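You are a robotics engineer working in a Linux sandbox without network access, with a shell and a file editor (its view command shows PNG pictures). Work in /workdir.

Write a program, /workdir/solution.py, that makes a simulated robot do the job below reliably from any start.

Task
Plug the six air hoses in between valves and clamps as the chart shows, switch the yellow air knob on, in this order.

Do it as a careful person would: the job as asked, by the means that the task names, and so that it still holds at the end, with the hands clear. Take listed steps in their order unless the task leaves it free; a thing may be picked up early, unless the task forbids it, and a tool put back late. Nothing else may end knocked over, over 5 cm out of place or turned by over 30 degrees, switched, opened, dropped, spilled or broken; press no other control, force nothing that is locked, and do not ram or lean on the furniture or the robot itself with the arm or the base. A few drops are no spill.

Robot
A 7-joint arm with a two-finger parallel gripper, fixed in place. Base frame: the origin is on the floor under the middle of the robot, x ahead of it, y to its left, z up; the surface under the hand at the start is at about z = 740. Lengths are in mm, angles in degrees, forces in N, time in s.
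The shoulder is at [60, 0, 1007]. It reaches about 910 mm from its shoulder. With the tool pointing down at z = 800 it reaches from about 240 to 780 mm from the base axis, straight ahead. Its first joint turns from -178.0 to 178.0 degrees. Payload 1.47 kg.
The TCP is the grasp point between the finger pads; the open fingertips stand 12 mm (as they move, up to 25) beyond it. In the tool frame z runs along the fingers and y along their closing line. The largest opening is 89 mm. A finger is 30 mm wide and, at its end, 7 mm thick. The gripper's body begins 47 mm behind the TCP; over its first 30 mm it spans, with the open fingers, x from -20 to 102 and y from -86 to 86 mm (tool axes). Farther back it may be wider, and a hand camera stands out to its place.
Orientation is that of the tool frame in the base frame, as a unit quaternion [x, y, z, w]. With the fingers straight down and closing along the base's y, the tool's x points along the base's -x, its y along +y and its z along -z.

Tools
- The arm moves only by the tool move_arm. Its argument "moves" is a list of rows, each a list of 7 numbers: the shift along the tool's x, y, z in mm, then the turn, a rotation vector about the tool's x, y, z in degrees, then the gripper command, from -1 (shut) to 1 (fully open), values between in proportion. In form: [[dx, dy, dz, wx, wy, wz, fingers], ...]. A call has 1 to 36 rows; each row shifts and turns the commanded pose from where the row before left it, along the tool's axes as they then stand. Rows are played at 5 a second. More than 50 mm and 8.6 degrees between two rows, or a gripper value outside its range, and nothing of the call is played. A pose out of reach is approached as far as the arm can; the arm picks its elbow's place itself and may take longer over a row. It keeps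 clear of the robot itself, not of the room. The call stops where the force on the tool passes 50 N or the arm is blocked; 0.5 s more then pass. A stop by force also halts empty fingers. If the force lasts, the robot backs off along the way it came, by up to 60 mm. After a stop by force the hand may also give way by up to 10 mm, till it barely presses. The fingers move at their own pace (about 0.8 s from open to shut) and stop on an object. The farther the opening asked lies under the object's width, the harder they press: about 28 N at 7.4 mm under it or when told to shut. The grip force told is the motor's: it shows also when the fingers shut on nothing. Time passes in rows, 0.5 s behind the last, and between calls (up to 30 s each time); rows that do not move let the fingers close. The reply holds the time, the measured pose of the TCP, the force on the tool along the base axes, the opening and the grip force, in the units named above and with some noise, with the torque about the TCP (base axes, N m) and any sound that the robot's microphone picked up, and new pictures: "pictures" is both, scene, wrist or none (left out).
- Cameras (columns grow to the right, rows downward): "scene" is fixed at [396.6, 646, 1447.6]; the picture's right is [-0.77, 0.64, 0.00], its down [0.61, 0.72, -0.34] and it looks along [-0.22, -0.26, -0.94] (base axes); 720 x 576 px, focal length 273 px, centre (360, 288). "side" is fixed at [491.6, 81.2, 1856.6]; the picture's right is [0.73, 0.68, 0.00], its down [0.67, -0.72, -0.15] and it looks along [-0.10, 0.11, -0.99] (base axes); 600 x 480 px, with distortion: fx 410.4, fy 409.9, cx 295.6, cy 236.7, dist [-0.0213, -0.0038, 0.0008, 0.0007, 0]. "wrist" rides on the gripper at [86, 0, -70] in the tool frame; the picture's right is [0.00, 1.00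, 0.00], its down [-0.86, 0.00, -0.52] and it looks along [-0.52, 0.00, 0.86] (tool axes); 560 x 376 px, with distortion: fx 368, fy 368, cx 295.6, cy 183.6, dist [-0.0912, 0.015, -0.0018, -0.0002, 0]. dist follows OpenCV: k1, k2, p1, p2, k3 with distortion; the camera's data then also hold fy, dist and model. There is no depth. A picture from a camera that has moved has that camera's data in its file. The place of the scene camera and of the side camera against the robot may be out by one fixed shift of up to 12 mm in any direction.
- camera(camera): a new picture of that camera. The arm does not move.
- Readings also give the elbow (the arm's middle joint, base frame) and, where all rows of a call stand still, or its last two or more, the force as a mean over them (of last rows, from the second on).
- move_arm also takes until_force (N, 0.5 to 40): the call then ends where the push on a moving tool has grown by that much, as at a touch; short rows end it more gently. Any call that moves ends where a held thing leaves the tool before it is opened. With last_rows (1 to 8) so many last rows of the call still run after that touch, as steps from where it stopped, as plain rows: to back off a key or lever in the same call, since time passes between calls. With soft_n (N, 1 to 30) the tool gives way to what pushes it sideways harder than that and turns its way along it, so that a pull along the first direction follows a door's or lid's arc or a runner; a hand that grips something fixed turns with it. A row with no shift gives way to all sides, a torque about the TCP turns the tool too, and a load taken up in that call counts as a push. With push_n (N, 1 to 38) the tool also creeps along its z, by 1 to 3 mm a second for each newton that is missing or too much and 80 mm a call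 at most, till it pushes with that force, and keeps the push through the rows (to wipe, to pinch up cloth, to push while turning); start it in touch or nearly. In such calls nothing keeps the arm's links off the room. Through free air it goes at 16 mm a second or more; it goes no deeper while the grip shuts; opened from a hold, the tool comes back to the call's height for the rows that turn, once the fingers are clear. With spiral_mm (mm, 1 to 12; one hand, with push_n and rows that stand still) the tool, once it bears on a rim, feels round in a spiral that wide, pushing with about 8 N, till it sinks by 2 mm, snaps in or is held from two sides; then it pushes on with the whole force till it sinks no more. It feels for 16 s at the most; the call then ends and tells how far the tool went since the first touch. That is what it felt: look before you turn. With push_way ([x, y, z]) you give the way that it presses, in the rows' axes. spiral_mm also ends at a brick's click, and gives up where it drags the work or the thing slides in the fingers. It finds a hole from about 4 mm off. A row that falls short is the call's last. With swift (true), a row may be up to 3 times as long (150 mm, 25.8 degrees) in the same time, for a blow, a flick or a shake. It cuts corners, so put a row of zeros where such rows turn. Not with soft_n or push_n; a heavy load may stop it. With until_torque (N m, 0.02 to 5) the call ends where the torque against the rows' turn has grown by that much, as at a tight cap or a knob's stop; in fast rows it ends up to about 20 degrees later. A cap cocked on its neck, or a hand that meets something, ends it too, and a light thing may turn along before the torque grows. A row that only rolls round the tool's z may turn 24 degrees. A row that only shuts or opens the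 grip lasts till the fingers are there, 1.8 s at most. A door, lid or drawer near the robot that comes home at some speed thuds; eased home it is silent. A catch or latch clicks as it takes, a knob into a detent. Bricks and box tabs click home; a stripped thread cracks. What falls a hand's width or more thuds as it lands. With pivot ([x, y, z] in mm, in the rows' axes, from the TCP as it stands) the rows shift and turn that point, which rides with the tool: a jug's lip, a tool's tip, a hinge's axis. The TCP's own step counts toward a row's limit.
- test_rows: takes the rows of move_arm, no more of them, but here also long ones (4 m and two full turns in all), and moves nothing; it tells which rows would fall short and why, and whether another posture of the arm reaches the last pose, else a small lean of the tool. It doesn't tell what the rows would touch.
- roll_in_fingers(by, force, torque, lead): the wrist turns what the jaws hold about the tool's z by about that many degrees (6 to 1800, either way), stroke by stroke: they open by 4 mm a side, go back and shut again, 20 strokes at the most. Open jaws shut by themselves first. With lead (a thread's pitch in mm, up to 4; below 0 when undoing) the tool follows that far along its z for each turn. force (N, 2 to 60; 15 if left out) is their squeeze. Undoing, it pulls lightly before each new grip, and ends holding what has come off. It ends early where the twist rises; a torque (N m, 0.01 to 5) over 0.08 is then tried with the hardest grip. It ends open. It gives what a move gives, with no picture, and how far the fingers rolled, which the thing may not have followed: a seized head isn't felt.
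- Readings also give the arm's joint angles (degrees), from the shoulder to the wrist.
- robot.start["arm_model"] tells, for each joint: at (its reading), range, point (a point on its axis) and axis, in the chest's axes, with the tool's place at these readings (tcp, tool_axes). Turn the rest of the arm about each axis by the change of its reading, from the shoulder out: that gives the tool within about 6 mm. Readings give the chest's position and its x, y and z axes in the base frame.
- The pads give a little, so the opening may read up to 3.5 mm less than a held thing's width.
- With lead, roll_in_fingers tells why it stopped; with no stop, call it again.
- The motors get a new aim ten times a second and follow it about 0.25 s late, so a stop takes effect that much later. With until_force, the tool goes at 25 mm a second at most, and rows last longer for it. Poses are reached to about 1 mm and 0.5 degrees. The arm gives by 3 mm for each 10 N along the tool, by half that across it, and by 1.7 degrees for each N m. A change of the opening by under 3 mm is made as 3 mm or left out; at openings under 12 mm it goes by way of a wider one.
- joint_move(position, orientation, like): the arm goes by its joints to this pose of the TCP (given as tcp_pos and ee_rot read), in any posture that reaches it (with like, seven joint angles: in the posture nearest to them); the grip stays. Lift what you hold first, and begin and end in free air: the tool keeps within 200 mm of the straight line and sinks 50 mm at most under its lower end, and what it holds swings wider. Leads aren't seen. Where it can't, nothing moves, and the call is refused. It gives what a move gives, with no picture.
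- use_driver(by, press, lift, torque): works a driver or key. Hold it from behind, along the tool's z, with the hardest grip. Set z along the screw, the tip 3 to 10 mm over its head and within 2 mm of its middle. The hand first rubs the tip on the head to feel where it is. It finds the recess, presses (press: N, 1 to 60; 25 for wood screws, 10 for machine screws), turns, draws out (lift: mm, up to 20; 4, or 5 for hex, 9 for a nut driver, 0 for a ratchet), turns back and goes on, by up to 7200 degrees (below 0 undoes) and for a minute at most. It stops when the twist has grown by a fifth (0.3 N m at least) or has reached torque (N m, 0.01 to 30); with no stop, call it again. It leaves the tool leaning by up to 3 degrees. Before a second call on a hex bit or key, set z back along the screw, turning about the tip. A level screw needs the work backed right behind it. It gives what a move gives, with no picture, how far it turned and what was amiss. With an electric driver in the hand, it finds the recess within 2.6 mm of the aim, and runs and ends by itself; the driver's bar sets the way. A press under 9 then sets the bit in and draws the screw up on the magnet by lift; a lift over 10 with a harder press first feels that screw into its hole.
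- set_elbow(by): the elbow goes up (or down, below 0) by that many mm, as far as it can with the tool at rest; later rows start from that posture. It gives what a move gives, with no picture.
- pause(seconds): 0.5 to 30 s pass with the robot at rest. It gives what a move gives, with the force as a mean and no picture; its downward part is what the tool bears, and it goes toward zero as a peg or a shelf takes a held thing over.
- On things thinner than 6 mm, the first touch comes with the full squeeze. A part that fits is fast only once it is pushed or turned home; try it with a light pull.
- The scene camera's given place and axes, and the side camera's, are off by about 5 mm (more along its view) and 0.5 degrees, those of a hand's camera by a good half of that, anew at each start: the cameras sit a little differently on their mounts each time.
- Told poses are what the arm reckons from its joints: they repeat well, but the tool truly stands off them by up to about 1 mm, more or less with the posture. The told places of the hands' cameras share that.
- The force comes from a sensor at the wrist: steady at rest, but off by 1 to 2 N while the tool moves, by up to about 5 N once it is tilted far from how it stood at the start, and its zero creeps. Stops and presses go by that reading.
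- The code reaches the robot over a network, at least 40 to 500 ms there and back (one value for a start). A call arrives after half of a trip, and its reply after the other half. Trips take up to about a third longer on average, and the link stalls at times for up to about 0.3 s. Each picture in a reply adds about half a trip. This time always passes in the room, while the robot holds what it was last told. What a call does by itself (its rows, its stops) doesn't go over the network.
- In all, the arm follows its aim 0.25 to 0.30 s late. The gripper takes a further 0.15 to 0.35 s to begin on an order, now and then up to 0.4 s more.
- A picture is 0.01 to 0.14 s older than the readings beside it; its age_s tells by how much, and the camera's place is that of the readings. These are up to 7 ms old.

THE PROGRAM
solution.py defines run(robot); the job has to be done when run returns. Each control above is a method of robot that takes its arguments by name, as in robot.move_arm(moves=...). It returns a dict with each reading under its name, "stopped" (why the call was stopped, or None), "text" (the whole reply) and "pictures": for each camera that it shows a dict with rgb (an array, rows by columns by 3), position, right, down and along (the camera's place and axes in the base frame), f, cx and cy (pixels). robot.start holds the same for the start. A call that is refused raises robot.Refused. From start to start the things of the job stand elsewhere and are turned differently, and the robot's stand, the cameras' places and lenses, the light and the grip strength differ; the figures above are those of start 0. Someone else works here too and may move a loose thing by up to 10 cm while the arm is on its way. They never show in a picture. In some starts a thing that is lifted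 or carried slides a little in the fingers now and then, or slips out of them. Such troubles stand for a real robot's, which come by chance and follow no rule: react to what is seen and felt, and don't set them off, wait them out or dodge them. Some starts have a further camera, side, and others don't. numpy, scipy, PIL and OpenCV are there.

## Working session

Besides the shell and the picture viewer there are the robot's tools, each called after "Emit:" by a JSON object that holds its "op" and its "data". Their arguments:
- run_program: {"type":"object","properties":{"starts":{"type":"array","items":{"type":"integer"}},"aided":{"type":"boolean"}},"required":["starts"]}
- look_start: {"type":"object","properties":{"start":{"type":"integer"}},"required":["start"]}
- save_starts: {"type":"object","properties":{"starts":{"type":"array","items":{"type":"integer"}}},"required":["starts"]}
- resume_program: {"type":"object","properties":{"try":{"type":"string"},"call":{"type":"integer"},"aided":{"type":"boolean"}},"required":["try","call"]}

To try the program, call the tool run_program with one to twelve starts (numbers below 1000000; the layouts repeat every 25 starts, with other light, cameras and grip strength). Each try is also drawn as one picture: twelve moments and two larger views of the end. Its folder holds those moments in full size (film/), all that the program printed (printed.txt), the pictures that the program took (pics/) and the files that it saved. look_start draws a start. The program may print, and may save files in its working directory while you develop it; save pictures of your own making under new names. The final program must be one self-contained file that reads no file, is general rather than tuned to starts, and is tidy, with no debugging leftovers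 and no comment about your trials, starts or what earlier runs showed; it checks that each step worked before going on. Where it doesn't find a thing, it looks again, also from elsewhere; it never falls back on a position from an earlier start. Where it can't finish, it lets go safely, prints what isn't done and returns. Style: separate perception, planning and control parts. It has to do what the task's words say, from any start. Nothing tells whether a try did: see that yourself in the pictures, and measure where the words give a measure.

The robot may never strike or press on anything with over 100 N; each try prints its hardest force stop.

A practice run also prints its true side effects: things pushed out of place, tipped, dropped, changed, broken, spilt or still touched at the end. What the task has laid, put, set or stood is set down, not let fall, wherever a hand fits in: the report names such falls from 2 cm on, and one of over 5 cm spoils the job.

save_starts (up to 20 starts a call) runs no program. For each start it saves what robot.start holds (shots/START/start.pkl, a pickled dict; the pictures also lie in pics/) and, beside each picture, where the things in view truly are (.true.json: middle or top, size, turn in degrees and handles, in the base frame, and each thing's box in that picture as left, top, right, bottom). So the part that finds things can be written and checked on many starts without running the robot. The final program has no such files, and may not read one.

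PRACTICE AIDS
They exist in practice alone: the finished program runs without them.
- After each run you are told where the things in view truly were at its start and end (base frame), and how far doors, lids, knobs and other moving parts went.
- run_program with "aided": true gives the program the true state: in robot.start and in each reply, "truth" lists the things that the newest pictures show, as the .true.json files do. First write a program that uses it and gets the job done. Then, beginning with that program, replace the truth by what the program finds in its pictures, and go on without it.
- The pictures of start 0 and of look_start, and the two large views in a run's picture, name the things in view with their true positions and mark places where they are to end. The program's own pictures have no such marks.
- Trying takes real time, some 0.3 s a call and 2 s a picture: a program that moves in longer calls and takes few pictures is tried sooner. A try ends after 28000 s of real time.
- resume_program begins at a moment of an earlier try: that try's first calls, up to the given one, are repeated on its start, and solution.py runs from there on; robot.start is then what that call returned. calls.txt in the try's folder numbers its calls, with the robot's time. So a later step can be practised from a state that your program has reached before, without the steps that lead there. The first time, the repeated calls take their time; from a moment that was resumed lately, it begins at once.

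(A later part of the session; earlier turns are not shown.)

Emit:
{"op": "run_program", "data": {"starts": [15,21,31,13], "aided": true}}

```text
start 15: the program ran to its end; ended at 80 s after 48 calls; force stops 0; side effects: none; picture: runs/010_start15/film.png
truly, at the start (base frame, mm): blue air hose middle [105.0, 502.0, 746.0]; blue hose plug middle [187.0, 419.0, 748.0], turned 16.0 degrees; blue hose plug middle [199.0, 446.0, 749.0], turned 94.0 degrees; blue air hose middle [131.0, 552.0, 746.0]; blue hose plug middle [241.0, 516.0, 748.0], turned 76.0 degrees; blue hose plug middle [244.0, 552.0, 748.0], turned 31.0 degrees; blue air hose middle [274.0, 683.0, 744.0]; blue hose plug middle [339.0, 588.0, 748.0], turned -78.0 degrees; blue hose plug middle [374.0, 626.0, 748.0], turned 2.0 degrees; red air hose middle [609.0, 44.0, 746.0]; red hose plug middle [502.0, 81.0, 748.0], turned 49.0 degrees; red hose plug middle [517.0, 114.0, 748.0], turned 62.0 degrees; red air hose middle [657.0, 65.0, 746.0]; red hose plug middle [609.0, 166.0, 749.0], turned 72.0 degrees; red hose plug middle [639.0, 180.0, 748.0], turned -11.0 degrees; red air hose middle [776.0, 137.0, 744.0]
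truly, at the end (base frame, mm): blue air hose middle [140.0, 538.0, 766.0]; blue hose plug middle [165.0, 429.0, 747.0], turned 16.0 degrees; blue hose plug middle [196.0, 443.0, 749.0], turned 31.0 degrees; blue air hose middle [76.0, 604.0, 744.0]; blue hose plug middle [135.0, 492.0, 748.0], turned 20.0 degrees; blue hose plug middle [202.0, 595.0, 748.0], turned 58.0 degrees; blue air hose middle [274.0, 683.0, 744.0]; blue hose plug middle [339.0, 588.0, 748.0], turned -78.0 degrees; blue hose plug middle [374.0, 626.0, 748.0], turned 2.0 degrees; red air hose middle [663.0, -12.0, 744.0]; red hose plug middle [545.0, 39.0, 748.0], turned 43.0 degrees; red hose plug middle [647.0, 112.0, 748.0], turned -13.0 degrees; red air hose middle [646.0, 35.0, 746.0]; red hose plug middle [605.0, 138.0, 749.0], turned -21.0 degrees; red hose plug middle [628.0, 142.0, 750.0], turned 64.0 degrees; red air hose middle [776.0, 137.0, 744.0]
red tangle 20.0 cost 0.0 width 14.4 inward 0
gap 15.1
blue tangle 20.0 cost 0.0 width 14.4 inward 0
gap 14.8
real 188 cpu 4 robot 80 calls 49 19:59:56

start 21: the program ran to its end; ended at 88 s after 46 calls; force stops 0; side effects: none; picture: runs/010_start21/film.png
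truly, at the start (base frame, mm): blue air hose middle [113.0, 501.0, 744.0]; blue hose plug middle [207.0, 433.0, 748.0], turned -44.0 degrees; blue hose plug middle [228.0, 480.0, 748.0], turned 23.0 degrees; blue air hose middle [245.0, 655.0, 746.0]; blue hose plug middle [254.0, 544.0, 748.0], turned 12.0 degrees; blue hose plug middle [271.0, 545.0, 749.0], turned 16.0 degrees; blue air hose middle [275.0, 694.0, 745.0]; blue hose plug middle [349.0, 607.0, 748.0], turned -114.0 degrees; blue hose plug middle [373.0, 635.0, 748.0], turned -132.0 degrees; red air hose middle [654.0, -9.0, 744.0]; red hose plug middle [573.0, 74.0, 748.0], turned -13.0 degrees; red hose plug middle [617.0, 101.0, 748.0], turned -99.0 degrees; red air hose middle [780.0, 109.0, 745.0]; red hose plug middle [669.0, 145.0, 748.0], turned -117.0 degrees; red hose plug middle [692.0, 181.0, 748.0], turned -103.0 degrees; red air hose middle [807.0, 149.0, 746.0]
truly, at the end (base frame, mm): blue air hose middle [114.0, 501.0, 744.0]; blue hose plug middle [207.0, 433.0, 748.0], turned -35.0 degrees; blue hose plug middle [228.0, 480.0, 748.0], turned 30.0 degrees; blue air hose middle [243.0, 648.0, 744.0]; blue hose plug middle [226.0, 539.0, 748.0], turned -44.0 degrees; blue hose plug middle [243.0, 534.0, 748.0], turned -53.0 degrees; blue air hose middle [169.0, 634.0, 746.0]; blue hose plug middle [201.0, 517.0, 748.0], turned -6.0 degrees; blue hose plug middle [271.0, 569.0, 750.0], turned 167.0 degrees; red air hose middle [653.0, -9.0, 744.0]; red hose plug middle [573.0, 74.0, 748.0], turned -21.0 degrees; red hose plug middle [615.0, 100.0, 748.0], turned -116.0 degrees; red air hose middle [776.0, 53.0, 746.0]; red hose plug middle [653.0, 90.0, 748.0], turned -121.0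 degrees; red hose plug middle [767.0, 186.0, 748.0], turned -167.0 degrees; red air hose middle [780.0, 137.0, 744.0]
red tangle 20.0 cost 0.0 width 14.4 inward 60
gap 15.2
blue tangle 20.0 cost 0.0 width 14.4 inward 120
gap 15.2
real 192 cpu 3 robot 88 calls 47 19:59:59

start 31: the program ran to its end; ended at 89 s after 46 calls; force stops 0; side effects: none; picture: runs/010_start31/film.png
truly, at the start (base frame, mm): blue air hose middle [118.0, 480.0, 746.0]; blue hose plug middle [155.0, 370.0, 748.0], turned 23.0 degrees; blue hose plug middle [195.0, 396.0, 749.0], turned 46.0 degrees; blue air hose middle [154.0, 540.0, 746.0]; blue hose plug middle [241.0, 467.0, 748.0], turned -103.0 degrees; blue hose plug middle [264.0, 503.0, 748.0], turned -116.0 degrees; blue air hose middle [344.0, 668.0, 744.0]; blue hose plug middle [345.0, 553.0, 748.0], turned -112.0 degrees; blue hose plug middle [395.0, 564.0, 748.0], turned -32.0 degrees; red air hose middle [524.0, -87.0, 742.0]; red hose plug middle [465.0, 13.0, 748.0], turned -163.0 degrees; red hose plug middle [514.0, 28.0, 748.0], turned -156.0 degrees; red air hose middle [731.0, 33.0, 746.0]; red hose plug middle [620.0, 64.0, 748.0], turned -100.0 degrees; red hose plug middle [633.0, 77.0, 749.0], turned -128.0 degrees; red air hose middle [794.0, 72.0, 746.0]
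truly, at the end (base frame, mm): blue air hose middle [152.0, 503.0, 744.0]; blue hose plug middle [92.0, 397.0, 748.0], turned -135.0 degrees; blue hose plug middle [193.0, 387.0, 748.0], turned -57.0 degrees; blue air hose middle [95.0, 596.0, 745.0]; blue hose plug middle [74.0, 463.0, 748.0], turned -101.0 degrees; blue hose plug middle [217.0, 540.0, 749.0], turned 147.0 degrees; blue air hose middle [344.0, 668.0, 744.0]; blue hose plug middle [345.0, 553.0, 748.0], turned -112.0 degrees; blue hose plug middle [395.0, 564.0, 748.0], turned -32.0 degrees; red air hose middle [524.0, -87.0, 742.0]; red hose plug middle [465.0, 13.0, 748.0], turned -163.0 degrees; red hose plug middle [514.0, 28.0, 748.0], turned -156.0 degrees; red air hose middle [719.0, 17.0, 765.0]; red hose plug middle [613.0, 51.0, 747.0], turned -111.0 degrees; red hose plug middle [621.0, 68.0, 749.0], turned -119.0 degrees; red air hose middle [724.0, -3.0, 744.0]
red tangle 20.0 cost 0.0 width 14.4 inward 120
gap 15.6
blue tangle 20.0 cost 0.0 width 14.4 inward 0
gap 15.2
real 196 cpu 3 robot 89 calls 47 20:00:04

start 13: the program ran to its end; ended at 54 s after 28 calls; force stops 0; side effects: none; picture: runs/010_start13/film.png
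truly, at the start (base frame, mm): blue air hose middle [210.0, 432.0, 745.0]; blue hose plug middle [242.0, 320.0, 748.0], turned -30.0 degrees; blue hose plug middle [289.0, 347.0, 749.0], turned 131.0 degrees; blue air hose middle [256.0, 446.0, 746.0]; blue hose plug middle [366.0, 398.0, 748.0], turned 76.0 degrees; blue hose plug middle [370.0, 474.0, 748.0], turned 90.0 degrees; blue air hose middle [315.0, 597.0, 744.0]; blue hose plug middle [391.0, 510.0, 748.0], turned -71.0 degrees; blue hose plug middle [421.0, 552.0, 748.0], turned 8.0 degrees; red air hose middle [647.0, -128.0, 744.0]; red hose plug middle [589.0, -28.0, 748.0], turned -163.0 degrees; red hose plug middle [638.0, -13.0, 748.0], turned -153.0 degrees; red air hose middle [812.0, -26.0, 744.0]; red hose plug middle [702.0, 11.0, 748.0], turned 15.0 degrees; red hose plug middle [729.0, 55.0, 748.0], turned -72.0 degrees; red air hose middle [831.0, 66.0, 744.0]
truly, at the end (base frame, mm): blue air hose middle [207.0, 467.0, 744.0]; blue hose plug middle [122.0, 380.0, 748.0], turned -171.0 degrees; blue hose plug middle [208.0, 346.0, 748.0], turned -123.0 degrees; blue air hose middle [193.0, 537.0, 746.0]; blue hose plug middle [207.0, 404.0, 749.0], turned 141.0 degrees; blue hose plug middle [327.0, 513.0, 748.0], turned -114.0 degrees; blue air hose middle [315.0, 597.0, 744.0]; blue hose plug middle [391.0, 510.0, 748.0], turned -71.0 degrees; blue hose plug middle [421.0, 552.0, 748.0], turned 8.0 degrees; red air hose middle [647.0, -128.0, 744.0]; red hose plug middle [589.0, -28.0, 748.0], turned -163.0 degrees; red hose plug middle [638.0, -13.0, 748.0], turned -153.0 degrees; red air hose middle [812.0, -26.0, 744.0]; red hose plug middle [702.0, 11.0, 748.0], turned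 15.0 degrees; red hose plug middle [729.0, 55.0, 748.0], turned -72.0 degrees; red air hose middle [831.0, 66.0, 744.0]
blue tangle 20.0 cost 0.0 width 14.4 inward 0
gap 15.5
real 119 cpu 3 robot 53 calls 29 19:58:44
```

```bash
cd /workdir; ls; ls src dev runs; wc -l src/*; cat src/a_geometry.py
```

```text
__pycache__
dev
pics
runs
shots
solution.py
src
start0
tmp
dev:
base.py
boxes.py
calib.py
coarse.pkl
coarse.py
e1.py
e2.py
e3.py
e4.py
ex.py
fake.py
feas.py
grid.py
grip.py
kin.py
kinl.py
lib.py
logs.py
mk.sh
mont.py
mont2.py
off0.pkl
prof.py
rect.py
stats.py
survey.py
t1.py
t2.py
t3.py
t4.py
t5.py
tap.py
tri.py
x1.py

runs:
003_start0
004_start0
005_start0
006_start0
007_start0
008_start1
008_start13
008_start17
008_start8
009_start0
009_start15
009_start19
009_start2
009_start20
009_start21
009_start22
009_start23
009_start24
009_start31
009_start4
009_start9
010_start13
010_start15
010_start21
010_start31

src:
a_geometry.py
b_views.py
c_things.py
d_postures.py
e_plans.py
f_control.py
g_job.py
  283 src/a_geometry.py
  189 src/b_views.py
  239 src/c_things.py
  153 src/d_postures.py
   80 src/e_plans.py
   86 src/f_control.py
   90 src/g_job.py
 1120 total
"""Plug six air hoses in between valves and clamps as the chart shows, then turn the air on.

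Lengths are in mm, angles in degrees, forces in N. The file has five parts: the known shapes of
robot and panel, perception, planning, control, and the job itself.
"""
import itertools
from dataclasses import dataclass
from functools import cached_property, lru_cache

import cv2
import numpy as np
from scipy.optimize import least_squares
from scipy.spatial.transform import Rotation

# =================================================================================================
# Shapes and kinematics
# =================================================================================================

UP = np.array([0.0, 0.0, 1.0])
BENCH_Z = 740.0

# The panel's frame: u runs from the valves to the clamps, v to the left, z is the base frame's.
VALVES = {"1": 48.0, "2": 0.0, "3": -48.0}
CLAMPS = {"A": 112.0, "B": 0.0, "C": -112.0}
PORTS = {(name, colour): np.array([u, v, 791.3])
         for name, v in VALVES.items() for colour, u in (("red", -70.0), ("blue", -32.0))}
PORTS.update({(name, colour): np.array([u, v, 790.0])
              for name, v in CLAMPS.items() for colour, u in (("red", 103.0), ("blue", 33.0))})
KNOB = np.array([-62.0, -130.0, 806.0])

# Solid parts as (u from, u to, v from, v to, z from, z to).
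KNOB_HANDLE = (-82, -42, -150, -110, 770, 807)
PANEL_PARTS = [(-118, 172, -170, 170, 700, 750), (-90, -12, -76, 76, 700, 764),
               (-86, -38, -154, -106, 700, 777), (-68, -56, -106, -76, 700, 768),
               (-70, 260, -188, -170, 700, 751)]
for _v in VALVES.values():
    PANEL_PARTS += [(-89, -13, _v - 20, _v + 20, 700, 791), (-113, -89, _v - 12, _v + 12, 700, 783)]
for _v in CLAMPS.values():
    PANEL_PARTS += [(18, 118, _v - 18, _v + 18, 700, 790), (118, 140, _v - 6, _v + 6, 700, 777),
                    (136, 153, _v - 7, _v + 7, 700, 819), (136, 178, _v - 7, _v + 7, 804, 819)]
BENCH_FRONT = -212.0

# Parts of the panel that share a colour with the plugs.
PAINTED = {colour: [(u - 15, u + 15, v - 15, v + 15, z - 1, z + 1)
                    for (_, tint), (u, v, z) in PORTS.items() if tint == colour]
           for colour in ("red", "blue")}
PAINTED["red"] += [(132, 182, v - 11, v + 11, 762, 823) for v in CLAMPS.values()]
PAINTED["brass"] = [(-90, -34, -158, -102, 748, 810), (-71, -53, -106, -74, 752, 772)]

# A plug from hose to tip: (station from, station to, radius, whether it is brass).
PLUG_PARTS = [(-40.0, -23.0, 3.0, False), (-23.0, -18.5, 5.3, False), (-18.5, 1.0, 7.0, False),
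              (1.0, 9.0, 7.5, True), (9.0, 21.0, 3.3, True), (21.0, 23.0, 2.2, True)]
PLUG_TIP = 23.0
PLUG_WIDTH = 14.4
SEATED_HEIGHT = 8.0
LYING_Z = BENCH_Z + 8.0
HOSE_RADIUS = 3.0
HOSE_LENGTH = 378.0
# How far a resting hose turns in each of 30 steps from a plug to the top of its bend.
HOSE_BENDS = np.interp(np.arange(30), [12, 19, 23, 29], [0.0, 1.2, 11.0, 11.5])

FULL_GAP = 88.7
LENS_PLACE = np.array([86.0, 0.0, -70.0])
LENS_AXES = np.array([[0.0, 1.0, 0.0], [-0.856, 0.0, -0.517], [-0.517, 0.0, 0.856]])

SHOULDER = np.array([60.0, 0.0, 1007.0])
LINK_TWIST = np.radians([0, -90, 90, 90, 90, 90, -90])
LINK_A = np.array([0, 0, 0, 52.5, 77.5, 0, 76.0])
LINK_D = np.array([0, 0, 293.0, 0, 342.5, 0, 247.0])
JOINT_SIGN = np.array([1, 1, 1, -1, 1, 1, 1])
JOINT_ZERO = np.array([0, 0, 0, 180, 0, 0, 0])
JOINT_RANGE = np.array([[-175.0, 175], [-116, 118], [-175, 175], [-3, 181], [-175, 175],
                        [-95, 178], [-175, 175]])


def unit(v):
    v = np.asarray(v, float)
    return v / (np.linalg.norm(v, axis=-1, keepdims=True) + 1e-12)


def distance(a, b):
    return np.linalg.norm(np.asarray(a) - b, axis=-1)


def segment_points(a, b, count):
    shares = np.linspace(0, 1, count)[:, None]
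    return a[..., None, :] + shares * (b - a)[..., None, :]


def heading(angle):
    return np.array([np.cos(np.radians(angle)), np.sin(np.radians(angle)), 0.0])


def bearing(v):
    return np.degrees(np.arctan2(v[..., 1], v[..., 0]))


def wrapped(angle):
    return (angle + 180.0) % 360.0 - 180.0


def angle_between(a, b):
    return np.degrees(np.arccos(np.clip(np.sum(unit(a) * unit(b), axis=-1), -1, 1)))


def turn(axis, angle):
    return Rotation.from_rotvec(unit(axis) * np.radians(angle)).as_matrix()


def across(axis, upward=UP):
    """Two unit vectors square to an axis and to each other, the first also square to upward."""
    first = unit(np.cross(axis, upward if abs(axis @ upward) < 0.99 else np.roll(upward, 1)))
    return first, np.cross(axis, first)


@dataclass
class Pose:
    """A place and the axes (columns) of the tool or of the panel, in the base frame."""
    p: np.ndarray
    R: np.ndarray

    def shifted(self, by):
        return Pose(self.p + by, self.R)

    def raised(self, by):
        return self.shifted(by * UP)

    def turned(self, R, about):
        return Pose(about + R @ (self.p - about), R @ self.R)

    def to_world(self, points):
        return np.asarray(points) @ self.R.T + self.p

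    def to_local(self, points):
        return (np.asarray(points) - self.p) @ self.R

    def turn_to(self, other):
        return Rotation.from_matrix(other.R @ self.R.T).as_rotvec(degrees=True)

    def towards(self, other, share):
        part = Rotation.from_rotvec(share * self.turn_to(other), degrees=True).as_matrix()
        return Pose(self.p + share * (other.p - self.p), part @ self.R)


@dataclass
class Plug:
    """A plug's middle and its axis, which points to the tip."""
    centre: np.ndarray
    axis: np.ndarray

    def at(self, station):
        return self.centre + np.multiply.outer(station, self.axis)

    def to_world(self, pose):
        return Plug(pose.to_world(self.centre), pose.R @ self.axis)

    def to_local(self, pose):
        return Plug(pose.to_local(self.centre), self.axis @ pose.R)


def fingertip_z(gap):
    return -30.0 + np.sqrt(55.0 ** 2 - (gap / 2 - 8.85) ** 2)


def finger_boxes(gap):
    """Pad and shank of both fingers as (x from, x to, y from, y to, z from, z to), tool frame."""
    y, z = gap / 2, fingertip_z(gap)
    one = [(-15, 15, y, y + 7, z - 19, z), (-15, 15, y, y + 13, z - 42, z - 19)]
    return one + [(a, b, -d, -c, e, f) for a, b, c, d, e, f in one]


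def body_boxes(gap):
    """Knuckles, housing, the block on its back, the camera and its strut, tool frame."""
    y, z = gap / 2, fingertip_z(gap)
    return [(-15, 15, y, y + 28, -62, z - 42), (-15, 15, -y - 28, -y, -62, z - 42),
            (-12, 12, -y - 46, y + 46, -90, -45), (-24, 24, -48, 48, -85, -47),
            (-37, 37, -50, 50, -185, -85), (-59, -30, -22, 22, -127, -85),
            (74, 107, -21, 21, -100, -64), (35, 80, -7, 7, -130, -90)]


def box_distance(points, boxes):
    """Signed distance of each point to the nearest box."""
    boxes = np.asarray(boxes, float)
    best = np.full(points.shape[:-1], np.inf)
    for low, high in zip(boxes[:, 0::2], boxes[:, 1::2]):
        d = np.maximum(low - points, points - high)
        outside = np.sqrt(np.sum(np.maximum(d, 0) ** 2, axis=-1))
        best = np.minimum(best, outside + np.minimum(d.max(axis=-1), 0))
    return best


def box_range(frame, boxes, eye, rays):
    """How far each ray goes from the eye till it meets one of a frame's boxes."""
    boxes, ways = np.asarray(boxes, float), (rays @ frame.R)[:, None] + 1e-9
    low, high = ((boxes[:, k::2] - frame.to_local(eye)) / ways for k in (0, 1))
    enter, leave = np.minimum(low, high).max(axis=-1), np.maximum(low, high).min(axis=-1)
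    return np.where((enter < leave) & (leave > 0), enter, np.inf).min(axis=-1)


def box_points(boxes, spacing):
    """A lattice of points on the faces of boxes."""
    points = []
    for box in boxes:
        ticks = [np.linspace(a, b, int(np.ceil((b - a) / spacing)) + 1)
                 for a, b in zip(box[0::2], box[1::2])]
        lattice = np.stack(np.meshgrid(*ticks), axis=-1).reshape(-1, 3)
        points.append(lattice[box_distance(lattice, [box]) > -1e-6])
    return np.vstack(points)


def link_turn(joint, angle):
    c, s, one = np.cos(angle), np.sin(angle), np.ones_like(angle)
    ct, st = np.cos(LINK_TWIST[joint]), np.sin(LINK_TWIST[joint])
    rows = [c, -s, 0 * one, s * ct, c * ct, -st * one, s * st, c * st, ct * one]
    return np.stack(rows, axis=-1).reshape(np.shape(angle) + (3, 3))


def link_frames(q):
    """Origins and axes of the seven links for joint angles q; the last link is the tool."""
    q = np.radians(np.asarray(q, float) * JOINT_SIGN + JOINT_ZERO)
    p, R = SHOULDER, np.broadcast_to(np.eye(3), q.shape[:-1] + (3, 3))
    origins, axes = [], []
    for joint in range(7):
        p = p + R[..., 0] * LINK_A[joint]
        R = R @ link_turn(joint, q[..., joint])
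        p = p + R[..., 2] * LINK_D[joint]
        origins.append(p)
        axes.append(R)
    return np.stack(origins, axis=-2), np.stack(axes, axis=-3)


def joint_margin(q):
    return np.minimum(q - JOINT_RANGE[:, 0], JOINT_RANGE[:, 1] - q).min(axis=-1)


def inverse_kinematics(pose):
    """Joint angles that reach a pose, for a sweep of the last joint."""
    q7 = np.radians(np.arange(-170.0, 171.0, 2.5))
    R6 = pose.R @ np.swapaxes(link_turn(6, q7), -1, -2)
    wrist = pose.p - pose.R[:, 2] * LINK_D[6] - R6[..., 0] * LINK_A[6]
    shoulder = np.einsum("nji,nj->ni", R6, SHOULDER - wrist)
    upper, fore = np.hypot(LINK_A[3], LINK_D[2]), np.hypot(LINK_A[4], LINK_D[4])
    with np.errstate(invalid="ignore", divide="ignore"):
        bend = np.arccos((upper ** 2 + fore ** 2 - np.sum(shoulder ** 2, 1)) / (2 * upper * fore))
        q4 = bend - np.arctan2(LINK_A[3], LINK_D[2]) - np.arctan2(LINK_A[4], LINK_D[4])
        radial = -LINK_A[3] * np.cos(q4) - LINK_D[2] * np.sin(q4) - LINK_A[4]
        axial = -LINK_A[3] * np.sin(q4) + LINK_D[2] * np.cos(q4) - LINK_D[4]
        roll = np.arcsin(shoulder[:, 2] / radial)
    found = []
    for q5 in (roll, np.pi - roll):
        q6 = np.arctan2(axial, radial * np.cos(q5)) - np.arctan2(shoulder[:, 1], shoulder[:, 0])
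        R3 = R6 @ np.swapaxes(link_turn(3, q4) @ link_turn(4, q5) @ link_turn(5, q6), -1, -2)
        for side in (1, -1):
            q1 = np.arctan2(side * R3[:, 1, 2], side * R3[:, 0, 2])
            q2 = side * np.arccos(np.clip(R3[:, 2, 2], -1, 1))
            q3 = np.arctan2(side * R3[:, 2, 1], -side * R3[:, 2, 0])
            found.append(np.column_stack([q1, q2, q3, q4, q5, q6, q7]))
    q = np.degrees(np.vstack(found))
    q = wrapped((q[np.isfinite(q).all(axis=1)] - JOINT_ZERO) * JOINT_SIGN)
    return q[joint_margin(q) > 5]


def track(q, poses):
    """Follow poses from each of the postures q with the least joint motion.

    Returns the joint angles (pose, posture, joint) and which postures never fell short.
    """
    q, trail = np.array(q, float), []
    kept = np.ones(len(q), bool)
    for pose in poses:
        for _ in range(3):
            origins, axes = link_frames(q)
            miss = Rotation.from_matrix(pose.R @ np.swapaxes(axes[:, 6], 1, 2)).as_rotvec()
            error = np.hstack([pose.p - origins[:, 6], 200 * miss])
            spin = axes[..., 2] * JOINT_SIGN[:, None]
            jacobian = np.concatenate([np.cross(spin, origins[:, 6:] - origins), 200 * spin], 2)
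            normal = np.swapaxes(jacobian, 1, 2) @ jacobian + 25 * np.eye(6)
            q = q + np.degrees(jacobian @ np.linalg.solve(normal, error[..., None]))[..., 0]
        kept &= (np.linalg.norm(error, axis=1) < 2) & (joint_margin(q) > 5)
        trail.append(q)
    return np.array(trail), kept
```

```bash
cd /workdir; cat src/b_views.py
```

```text
# =================================================================================================
# Perception
# =================================================================================================


def ramp(values, low, high):
    return np.clip((values - low) / (high - low), 0, 1)


class View:
    """A picture, its camera, and the hand that may hide part of it."""

    def __init__(self, picture, hand=None, gap=FULL_GAP):
        self.rgb = np.asarray(picture["rgb"], np.float32)
        self.size = np.array(self.rgb.shape[1::-1])
        self.focal = np.array([picture["f"], picture.get("fy", picture["f"])], float)
        self.centre = np.array([picture["cx"], picture["cy"]], float)
        self.distortion = np.array(picture.get("dist", np.zeros(5)), float)
        axes = np.column_stack([picture["right"], picture["down"], picture["along"]])
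        self.told = Pose(np.array(picture["position"], float),
                         Rotation.from_matrix(axes).as_matrix())
        self.hand, self.gap = hand, gap
        self.correct(np.zeros(6), np.ones(3))

    def mounted(self, mount):
        twist = Rotation.from_rotvec(mount[3:], degrees=True).as_matrix()
        return Pose(self.told.to_world(mount[:3]), self.told.R @ twist)

    def correct(self, mount, white):
        """Allow for how the camera sits on its mount and for its colour cast."""
        self.eye = self.mounted(mount)
        r, g, b = np.moveaxis(np.log(self.rgb / white.astype(np.float32) + 8), -1, 0)
        self.maps = {"red": ramp(r - np.maximum(g, b), 0.55, 0.95),
                     "blue": ramp(b - r, 0.2, 0.6) * ramp(b - g, 0.05, 0.25),
                     "brass": ramp(g - b, 0.62, 0.95) * ramp(r - g, 0.7, 0.5)}

    def project(self, points, eye=None):
        local = (eye or self.eye).to_local(points)
        depth = np.maximum(local[..., 2], 1e-3)
        x, y = np.clip(local[..., 0] / depth, -2, 2), np.clip(local[..., 1] / depth, -2, 2)
        k1, k2, p1, p2, k3 = self.distortion
        r2 = x * x + y * y
        radial = 1 + r2 * (k1 + r2 * (k2 + r2 * k3))
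        bent = [x * radial + 2 * p1 * x * y + p2 * (r2 + 2 * x * x),
                y * radial + 2 * p2 * x * y + p1 * (r2 + 2 * y * y)]
        pixels = np.stack(bent, axis=-1) * self.focal + self.centre
        return np.where((r2 < 4)[..., None], pixels, -1e3)

    def rays(self, pixels):
        matrix = np.eye(3)
        matrix[[0, 1], [0, 1]], matrix[:2, 2] = self.focal, self.centre
        flat = cv2.undistortPoints(np.reshape(pixels, (-1, 1, 2)).astype(float), matrix,
                                   self.distortion)[:, 0]
        return unit(np.column_stack([flat, np.ones(len(flat))]) @ self.eye.R.T)

    def sample(self, image, points):
        """What an image holds where these points show, and zero outside it."""
        pixels = self.project(points).astype(np.float32).reshape(-1, 2)
        padded = np.pad(pixels, ((0, -len(pixels) % 1024 + 1024), (0, 0))).reshape(-1, 1024, 2)
        values = cv2.remap(image, padded, None, cv2.INTER_LINEAR)
        shape = image.shape[2:]
        return values.reshape((-1,) + shape)[:len(pixels)].reshape(np.shape(points)[:-1] + shape)

    def outline(self, frame, boxes):
        """The mask of the pixels that boxes cover."""
        mask = np.zeros(self.rgb.shape[:2], np.uint8)
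        for box in boxes:
            pixels = self.project(frame.to_world(box_points([box], 12)))
            pixels = pixels[pixels[:, 0] > -1e3]
            if len(pixels) > 2:
                cv2.fillConvexPoly(mask, cv2.convexHull(np.round(pixels).astype(np.int32)), 1)
        return mask

    @cached_property
    def unhidden(self):
        """One where the fingers hide nothing."""
        if self.hand is None:
            return np.ones(self.rgb.shape[:2], np.float32)
        boxes = finger_boxes(self.gap) + body_boxes(self.gap)[:2]
        return 1 - cv2.dilate(self.outline(self.hand, boxes), np.ones((7, 7))).astype(np.float32)


def level_grid(frame, us, vs, z):
    u, v = np.meshgrid(us, vs)
    return frame.to_world(np.stack([u, v, np.full_like(u, z)], axis=-1))


def panel_frame(x, y, z, yaw):
    return Pose(np.array([x, y, z], float), turn(UP, yaw))


def guess_panel(view):
    """Where the pattern of port rings and knob fits a picture best: (score, panel frame)."""
    cell, rim = 4.0, 45
    xs, ys = np.arange(-100, 1100, cell), np.arange(-900, 900, cell)
    grid = level_grid(panel_frame(0, 0, 0, 0), xs, ys, 791.0)
    spots = {}
    for colour, image in view.maps.items():
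        flat = view.sample(image, grid)
        spot = cv2.GaussianBlur(flat, (0, 0), 2.0) - cv2.GaussianBlur(flat, (0, 0), 7.0)
        spots[colour] = np.tanh(spot / 0.25)
    marks = [(colour, place) for (_, colour), place in PORTS.items()] + 3 * [("brass", KNOB)]
    best = (-np.inf, None)
    for yaw in np.arange(-180, 180, 3.0):
        score = 0
        for colour, place in marks:
            dx, dy = np.round(turn(UP, yaw) @ place / cell)[:2].astype(int)
            score = score + spots[colour][rim + dy:dy - rim, rim + dx:dx - rim]
        row, column = np.unravel_index(score.argmax(), score.shape)
        if score[row, column] > best[0]:
            best = (score[row, column], panel_frame(xs[column + rim], ys[row + rim], 0, yaw))
    return best


def find_ring(view, place, colour, reach=10.0):
    """The pixel at the middle of the port ring that is expected near a place, or None."""
    cell, half = 0.5, 32
    ticks = np.arange(-half - reach / cell, half + reach / cell + 1) * cell
    patch = view.sample(view.rgb, level_grid(Pose(place, np.eye(3)), ticks, ticks, 0.0))
    tint = (patch[..., 0] - patch[..., 2]) * (1 if colour == "red" else -1)
    radius = np.hypot(*np.mgrid[-half:half + 1, -half:half + 1]) * cell
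    ring = cv2.GaussianBlur(((radius > 6.2) & (radius < 12.4)).astype(np.float32), (0, 0), 1.2)
    match = cv2.matchTemplate(tint, ring, cv2.TM_CCOEFF_NORMED)
    peak = np.array(np.unravel_index(match.argmax(), match.shape))
    if match.max() < 0.88 or peak.min() < 1 or peak.max() > len(match) - 2:
        return None
    row, column = peak
    lines = np.array([match[row, column - 1:column + 2], match[row - 1:row + 2, column]])
    fraction = 0.5 * (lines[:, 0] - lines[:, 2]) / (lines @ [1, -2, 1])
    return view.project(place + np.append((peak[::-1] + fraction) * cell - reach, 0))


def find_rings(view, panel):
    """Pairs of a port's place in the panel and its pixel."""
    found = [(place, find_ring(view, panel.to_world(place), colour))
             for (_, colour), place in PORTS.items()]
    return [(place, pixel) for place, pixel in found if pixel is not None]


def fit_panel(views, panel):
    """The panel's frame and the wrist camera's error on its mount, from the port rings."""
    sightings = [(view, *map(np.array, zip(*rings)))
                 for view in views if (rings := find_rings(view, panel))]

    def misfit(x):
        frame = panel_frame(*x[:4])
        misses = [(view.project(frame.to_world(places), view.mounted(x[4:])) - pixels).ravel()
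                  for view, places, pixels in sightings]
        return np.concatenate(misses + [x[2:3] / 2, x[4:7] / 5, x[7:] / 0.5])

    first = np.r_[panel.p, bearing(panel.R[:, 0]), np.zeros(6)]
    x = least_squares(misfit, first, loss="soft_l1").x
    return panel_frame(*x[:4]), x[4:]


def plate_white(view, panel):
    """The camera's colour cast, from the grey plate."""
    plate = level_grid(panel, np.arange(20.0, 150, 5), np.r_[-70.0:-40:5, 45.0:75:5], 750.0)
    seen = view.sample(view.rgb, plate)[view.sample(view.unhidden, plate) > 0.9]
    white = np.median(seen, axis=0) if len(seen) else np.ones(3)
    return white / white.mean()


def read_chart(view, panel):
    """Which clamp each valve feeds, by the chart's straight blue lines; None if it is unclear."""
    v, z = np.meshgrid(np.arange(420.0, -260, -1), np.arange(740.0, 1040))
    face = panel.to_world(np.stack([215 + 0.36 * (z - BENCH_Z), v, z], axis=-1))
    blue, red = (view.sample(view.maps[colour], face) for colour in ("blue", "red"))
    disc = cv2.getStructuringElement(cv2.MORPH_ELLIPSE, (9, 9))
    blobs = cv2.morphologyEx((blue > 0.4).astype(np.uint8), cv2.MORPH_OPEN, disc)
    _, _, stats, dots = cv2.connectedComponentsWithStats(blobs)
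    paper = cv2.blur(view.sample(view.rgb, face).min(axis=-1), (45, 45))
    bright = paper[dots[1:, 1].astype(int), dots[1:, 0].astype(int)] > 0.45 * paper.max()
    dots = dots[1:][bright & (stats[1:, 4] > 80) & (stats[1:, 4] < 450)]
    if len(dots) != 6:
        return None
    dots = dots[np.argsort(dots[:, 1])]
    valves, clamps = (row[np.argsort(row[:, 0])] for row in (dots[:3], dots[3:]))
    tint = view.sample(np.log(view.rgb[..., 2] + 8) - np.log(view.rgb[..., 0] + 8), face)
    thin = cv2.morphologyEx(tint, cv2.MORPH_TOPHAT, disc)
    ink = cv2.dilate(np.maximum.reduce([ramp(thin, 0.1, 0.3), blue, 0.6 * red]), np.ones((3, 3)))
    lines = np.round(segment_points(valves[:, None], clamps[None], 60)).astype(int)
    drawn = ink[lines[..., 1], lines[..., 0]].mean(axis=-1)
    order = max(itertools.permutations(range(3)), key=lambda o: drawn[range(3), o].sum())
    if drawn[range(3), order].min() < 0.8:
        return None
    return {valve: list(CLAMPS)[k] for valve, k in zip(VALVES, order)}
```

```bash
cd /workdir; cat src/c_things.py
```

```text
# Marks by which a plug is known: (station, offset across, what shows there, weight).
PLUG_MARKS = ([(5, side, "brass", 1.0) for side in (-4.5, 0, 4.5)]
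              + [(13, 0, "brass", 1.5), (19, 0, "brass", 1.0), (-9, 0, "brass", -2.0),
                 (29, 0, "brass", -1.0), (17, -8, "brass", -1.0), (17, 8, "brass", -1.0)]
              + [(s, side, "hose", 0.7) for s in (-4, -10, -16) for side in (-4.5, 0, 4.5)]
              + [(-27, 0, "hose", 0.7), (-36, 0, "hose", 0.7), (6, 0, "hose", -1.0),
                 (-32, -8, "hose", -0.5), (-32, 8, "hose", -0.5)])


def plug_likeness(view, colour, centres, axes):
    """How much the picture looks like a plug at each of these centres and axes, up to 1."""
    sideways = unit(np.cross(axes, centres - view.eye.p))
    score = 0
    for station, offset, what, weight in PLUG_MARKS:
        image = view.maps[colour if what == "hose" else what]
        score = score + weight * view.sample(image, centres + station * axes + offset * sideways)
    return score / sum(max(mark[3], 0) for mark in PLUG_MARKS)


def plug_image(eye, rays, plug, softness):
    """The shares of brass and of hose colour that a plug gives along rays from the eye."""
    lean = rays @ plug.axis
    slant = np.sqrt(np.maximum(1 - lean ** 2, 1e-4))
    towards = plug.centre - eye
    miss = np.abs(np.cross(rays, plug.axis) @ towards) / slant
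    station = (lean * (rays @ towards) - towards @ plug.axis) / slant ** 2
    brass, hose = np.zeros(len(rays)), np.zeros(len(rays))
    for first, last, radius, is_brass in PLUG_PARTS[::-1 if lean.mean() > 0 else 1]:
        bulge = np.sqrt(np.maximum(radius ** 2 - miss ** 2, 0)) * np.abs(lean)
        beyond = (np.abs(station - (first + last) / 2) - (last - first) / 2) * slant - bulge
        cover = ramp(np.maximum(miss - radius, beyond), softness, -softness)
        hidden = cover * (ramp(miss, radius + softness, radius - softness) > 0)
        brass = np.maximum(brass, cover) if is_brass else brass * (1 - hidden)
        hose = hose * (1 - hidden) if is_brass else np.maximum(hose, cover)
    return brass, hose


def plug_patch(view, colour, plug, panel):
    """Rays round a plug in a picture, what they show, and whether that says anything of it."""
    ends = view.project(plug.at(np.array([-30.0, 22.0])))
    scale = view.focal[0] / distance(plug.centre, view.eye.p)
    mask = np.zeros(view.rgb.shape[:2], np.uint8)
    cv2.line(mask, *map(tuple, np.round(ends).astype(int).tolist()), 1, max(int(24 * scale), 3))
    rows, columns = np.nonzero(mask * view.unhidden)
    stride = max(int(scale / 1.2), 1)
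    picked = (rows % stride == 0) & (columns % stride == 0)
    rows, columns = rows[picked], columns[picked]
    if len(rows) < 20:
        return None
    rays = view.rays(np.column_stack([columns, rows]))
    reach = distance(plug.centre, view.eye.p)
    free = box_range(panel, PANEL_PARTS, view.eye.p, rays) > reach - 8
    return rays, [(view.maps[what][rows, columns],
                   free & ~np.isfinite(box_range(panel, PAINTED[what], view.eye.p, rays)))
                  for what in ("brass", colour)], max(1.2 / scale, 0.8)


def fit_plug(views, colour, plug, panel, firmness=(0.02, 0.02, 0.02, 0.01, 0.01), frame=np.eye(3)):
    """Refine a plug by its outline in pictures; returns it and how well it fits, up to 1.

    The plug is held to its first place along the frame's axes, and to its first axis sideways and
    upwards, with the given firmness.
    """
    swing = np.array(across(plug.axis, frame[:, 2]))

    def moved(x):
        return Plug(plug.centre + frame @ x[:3], unit(plug.axis + np.radians(x[3:]) @ swing))

    def pairs(x, blur):
        return [(shown[usable], seen[usable]) for view, (rays, layers, softness) in patches
                for shown, (seen, usable) in zip(
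                    plug_image(view.eye.p, rays, moved(x), softness * blur), layers)]

    def misfit(x, blur):
        return np.concatenate([shown - seen for shown, seen in pairs(x, blur)] + [x * firmness])

    x = np.zeros(5)
    for blur in (2.5, 1.0):
        patches = [(view, patch) for view in views
                   if (patch := plug_patch(view, colour, moved(x), panel))]
        if not patches:
            return plug, 0.0
        x = least_squares(misfit, x, args=(blur,), diff_step=None, x_scale=1.0, max_nfev=12,
                          ftol=1e-4).x
    shown, seen = (np.concatenate(side) for side in zip(*pairs(x, 1.0)))
    return moved(x), float(np.minimum(shown, seen).sum() / (shown.sum() + 20))


def distinct(centres, axes, scores, least, most):
    """The best of many guesses at plugs, none of which overlaps a better one."""
    stations, found = np.linspace(-14, 14, 8), []
    spines = centres[:, None] + stations[:, None] * axes[:, None]
    left = np.nonzero(scores > least)[0]
    while len(left) and len(found) < most:
        best = left[scores[left].argmax()]
        found.append(Plug(centres[best], axes[best]))
        left = left[distance(spines[left, :, None], spines[best]).min(axis=(1, 2)) > 7]
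    return found


def brass_pixels(view, stride):
    rows, columns = np.nonzero(view.maps["brass"][::stride, ::stride] > 0.6)
    return np.column_stack([columns, rows]) * stride


def find_lying_plugs(view, colour, panel):
    """The plugs of a colour that lie on the bench."""
    pixels = brass_pixels(view, max(int(500 / (view.eye.p[2] - BENCH_Z)), 1))
    if not len(pixels):
        return []
    rays = view.rays(pixels)
    collars = view.eye.p + rays * ((panel.p[2] + LYING_Z - view.eye.p[2]) / rays[:, 2:])
    local = panel.to_local(collars)
    collars = collars[(rays[:, 2] < 0) & (local[:, 0] > BENCH_FRONT - 20)
                      & (box_distance(local, PAINTED["brass"]) > 15)][:3000]
    ways = np.array([heading(angle) for angle in range(0, 360, 5)])
    axes = np.tile(ways, (len(collars), 1))
    centres = np.repeat(collars, len(ways), axis=0) - 5 * axes
    return distinct(centres, axes, plug_likeness(view, colour, centres, axes), 0.6, 8)


@dataclass
class Hose:
    """A hose on the bench: its plugs and its middle line from the first to the second."""
    plugs: tuple
    line: np.ndarray
    crossed: list = ()

    def reversed(self):
        return Hose(self.plugs[::-1], self.line[::-1],
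                    [(len(self.line) - 1 - place, above) for place, above in self.crossed])

    @property
    def side(self):
        """1 where the other leg belongs on the left, looking along the first plug; else -1."""
        turns = wrapped(np.diff(bearing(np.diff(self.line, axis=0))))
        return -1 if turns.sum() > 0 else 1


def hose_ridges(view, colour):
    """An image that is brightest along the middle of hoses, and middling behind the fingers."""
    shine = view.rgb[..., 0 if colour == "red" else 2]
    solid = view.maps[colour] > 0.9
    level = np.percentile(shine[solid], 70) if solid.any() else 255.0
    ridges = cv2.GaussianBlur(view.maps[colour] * np.minimum(shine / level, 1), (0, 0), 1.0)
    return np.where(view.unhidden > 0, ridges, 0.45).astype(np.float32)


def trace_leg(view, ridges, plug, height, sense):
    """Likely courses of a hose from a plug to the top of its bend: (scores, lines, bearings)."""
    step = HOSE_LENGTH / 2 / len(HOSE_BENDS)
    lines = np.append(plug.at(-PLUG_TIP)[:2], height)[None, None]
    bearings, scores = np.array([bearing(-plug.axis)]), np.zeros(1)
    choices = np.array([-20, -12, -7, -3.5, -1.5, 0, 1.5, 3.5, 7, 12, 20])
    for k, usual in enumerate(sense * HOSE_BENDS):
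        parent = np.repeat(np.arange(len(lines)), len(choices))
        extra = np.tile(choices, len(lines))
        onward = bearings[parent] + usual + extra
        way = np.column_stack([np.cos(np.radians(onward)), np.sin(np.radians(onward)), 0 * extra])
        place = lines[parent, -1] + step * way
        total = (scores[parent] + view.sample(ridges, place)
                 + view.sample(ridges, place - step / 2 * way)
                 - (0.015 if k > 1 else 0.002) * np.abs(extra) * np.minimum(np.abs(extra), 10))
        order = np.argsort(-total)[:1500]
        cells = np.round(place[order, :2] / 1.5) @ [1e6, 1e3] + np.round(onward[order] / 4)
        best = order[np.sort(np.unique(cells, return_index=True)[1])[:250]]
        lines = np.concatenate([lines[parent[best]], place[best, None]], axis=1)
        bearings, scores = onward[best], total[best]
    return scores, lines, bearings


def join_legs(leg, other):
    """The best whole line from two sets of legs that bend towards each other, and its score."""
    (worth, lines, ways), (other_worth, other_lines, other_ways) = leg, other
    apart = distance(lines[:, None, -1], other_lines[:, -1])
    kink = np.abs(wrapped(ways[:, None] - other_ways + 180))
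    total = (worth[:, None] + other_worth - 0.6 * np.maximum(apart - 5, 0)
             - 0.1 * np.maximum(kink - 15, 0))
    a, b = np.unravel_index(total.argmax(), total.shape)
    top = (lines[a, -1] + other_lines[b, -1]) / 2
    return total[a, b], np.vstack([lines[a, :-1], top, other_lines[b, -2::-1]])


def trace_hoses(view, colour, plugs, panel):
    """Pair plugs by following their hoses to where they meet."""
    ridges, height = hose_ridges(view, colour), panel.p[2] + BENCH_Z + 4
    legs = [{sense: trace_leg(view, ridges, plug, height, sense) for sense in (1, -1)}
            for plug in plugs]
    joined = {(i, j): max((join_legs(legs[i][sense], legs[j][-sense]) for sense in (1, -1)),
                          key=lambda join: join[0])
              for i, j in itertools.combinations(range(len(plugs)), 2)}
    sets = [pairs for count in range(4) for pairs in itertools.combinations(joined, count)
            if len(set(sum(pairs, ()))) == 2 * count]
    best = max(sets, key=lambda pairs: sum(joined[pair][0] - 55 for pair in pairs))
    return [Hose((plugs[i], plugs[j]), joined[i, j][1]) for i, j in best]


def crossings(hose, other):
    """Where two hoses cross, as fractional places in the lines of each."""
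    a, b = hose.line[:-1, None, :2], other.line[None, :-1, :2]
    da, db = np.diff(hose.line, axis=0)[:, None, :2], np.diff(other.line, axis=0)[None, :, :2]

    def cross(first, second):
        return first[..., 0] * second[..., 1] - first[..., 1] * second[..., 0]

    s, t = cross(b - a, db) / (cross(da, db) + 1e-9), cross(b - a, da) / (cross(da, db) + 1e-9)
    return [(i + s[i, j], j + t[i, j])
            for i, j in zip(*np.nonzero((s >= 0) & (s < 1) & (t >= 0) & (t < 1)))]


def along_line(line, places):
    return np.stack([np.interp(places, np.arange(len(line)), part) for part in line.T], axis=-1)


def shading_break(view, colour, hose, place):
    """How sharply the shading changes along a hose near a place; the upper hose's does not."""
    points = along_line(hose.line, place + np.linspace(-2.2, 2.2, 41)) + 3 * UP
    sideways = np.cross(unit(np.gradient(points, axis=0)), UP)
    band = points[:, None] + sideways[:, None] * np.linspace(-1.5, 1.5, 5)[:, None]
    shine = np.log(view.sample(view.rgb, band)[..., 0 if colour == "red" else 2] + 5)
    return float(np.abs(shine[4:] - shine[:-4]).mean())


def crossings_of(view, colour, hose, hoses):
    """Where others cross a hose: (place in its line, how clearly it lies on top, or below 0 not)."""
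    return [(place, np.log(shading_break(view, colour, other, its)
                           / shading_break(view, colour, hose, place)))
            for other in hoses if other is not hose for place, its in crossings(hose, other)]


def find_hoses(view, colour, panel):
    """The hoses of a colour on the bench, and all plugs seen there."""
    plugs = find_lying_plugs(view, colour, panel)
    hoses = trace_hoses(view, colour, plugs, panel)
    for hose in hoses:
        hose.crossed = crossings_of(view, colour, hose, hoses)
    return hoses, plugs
```

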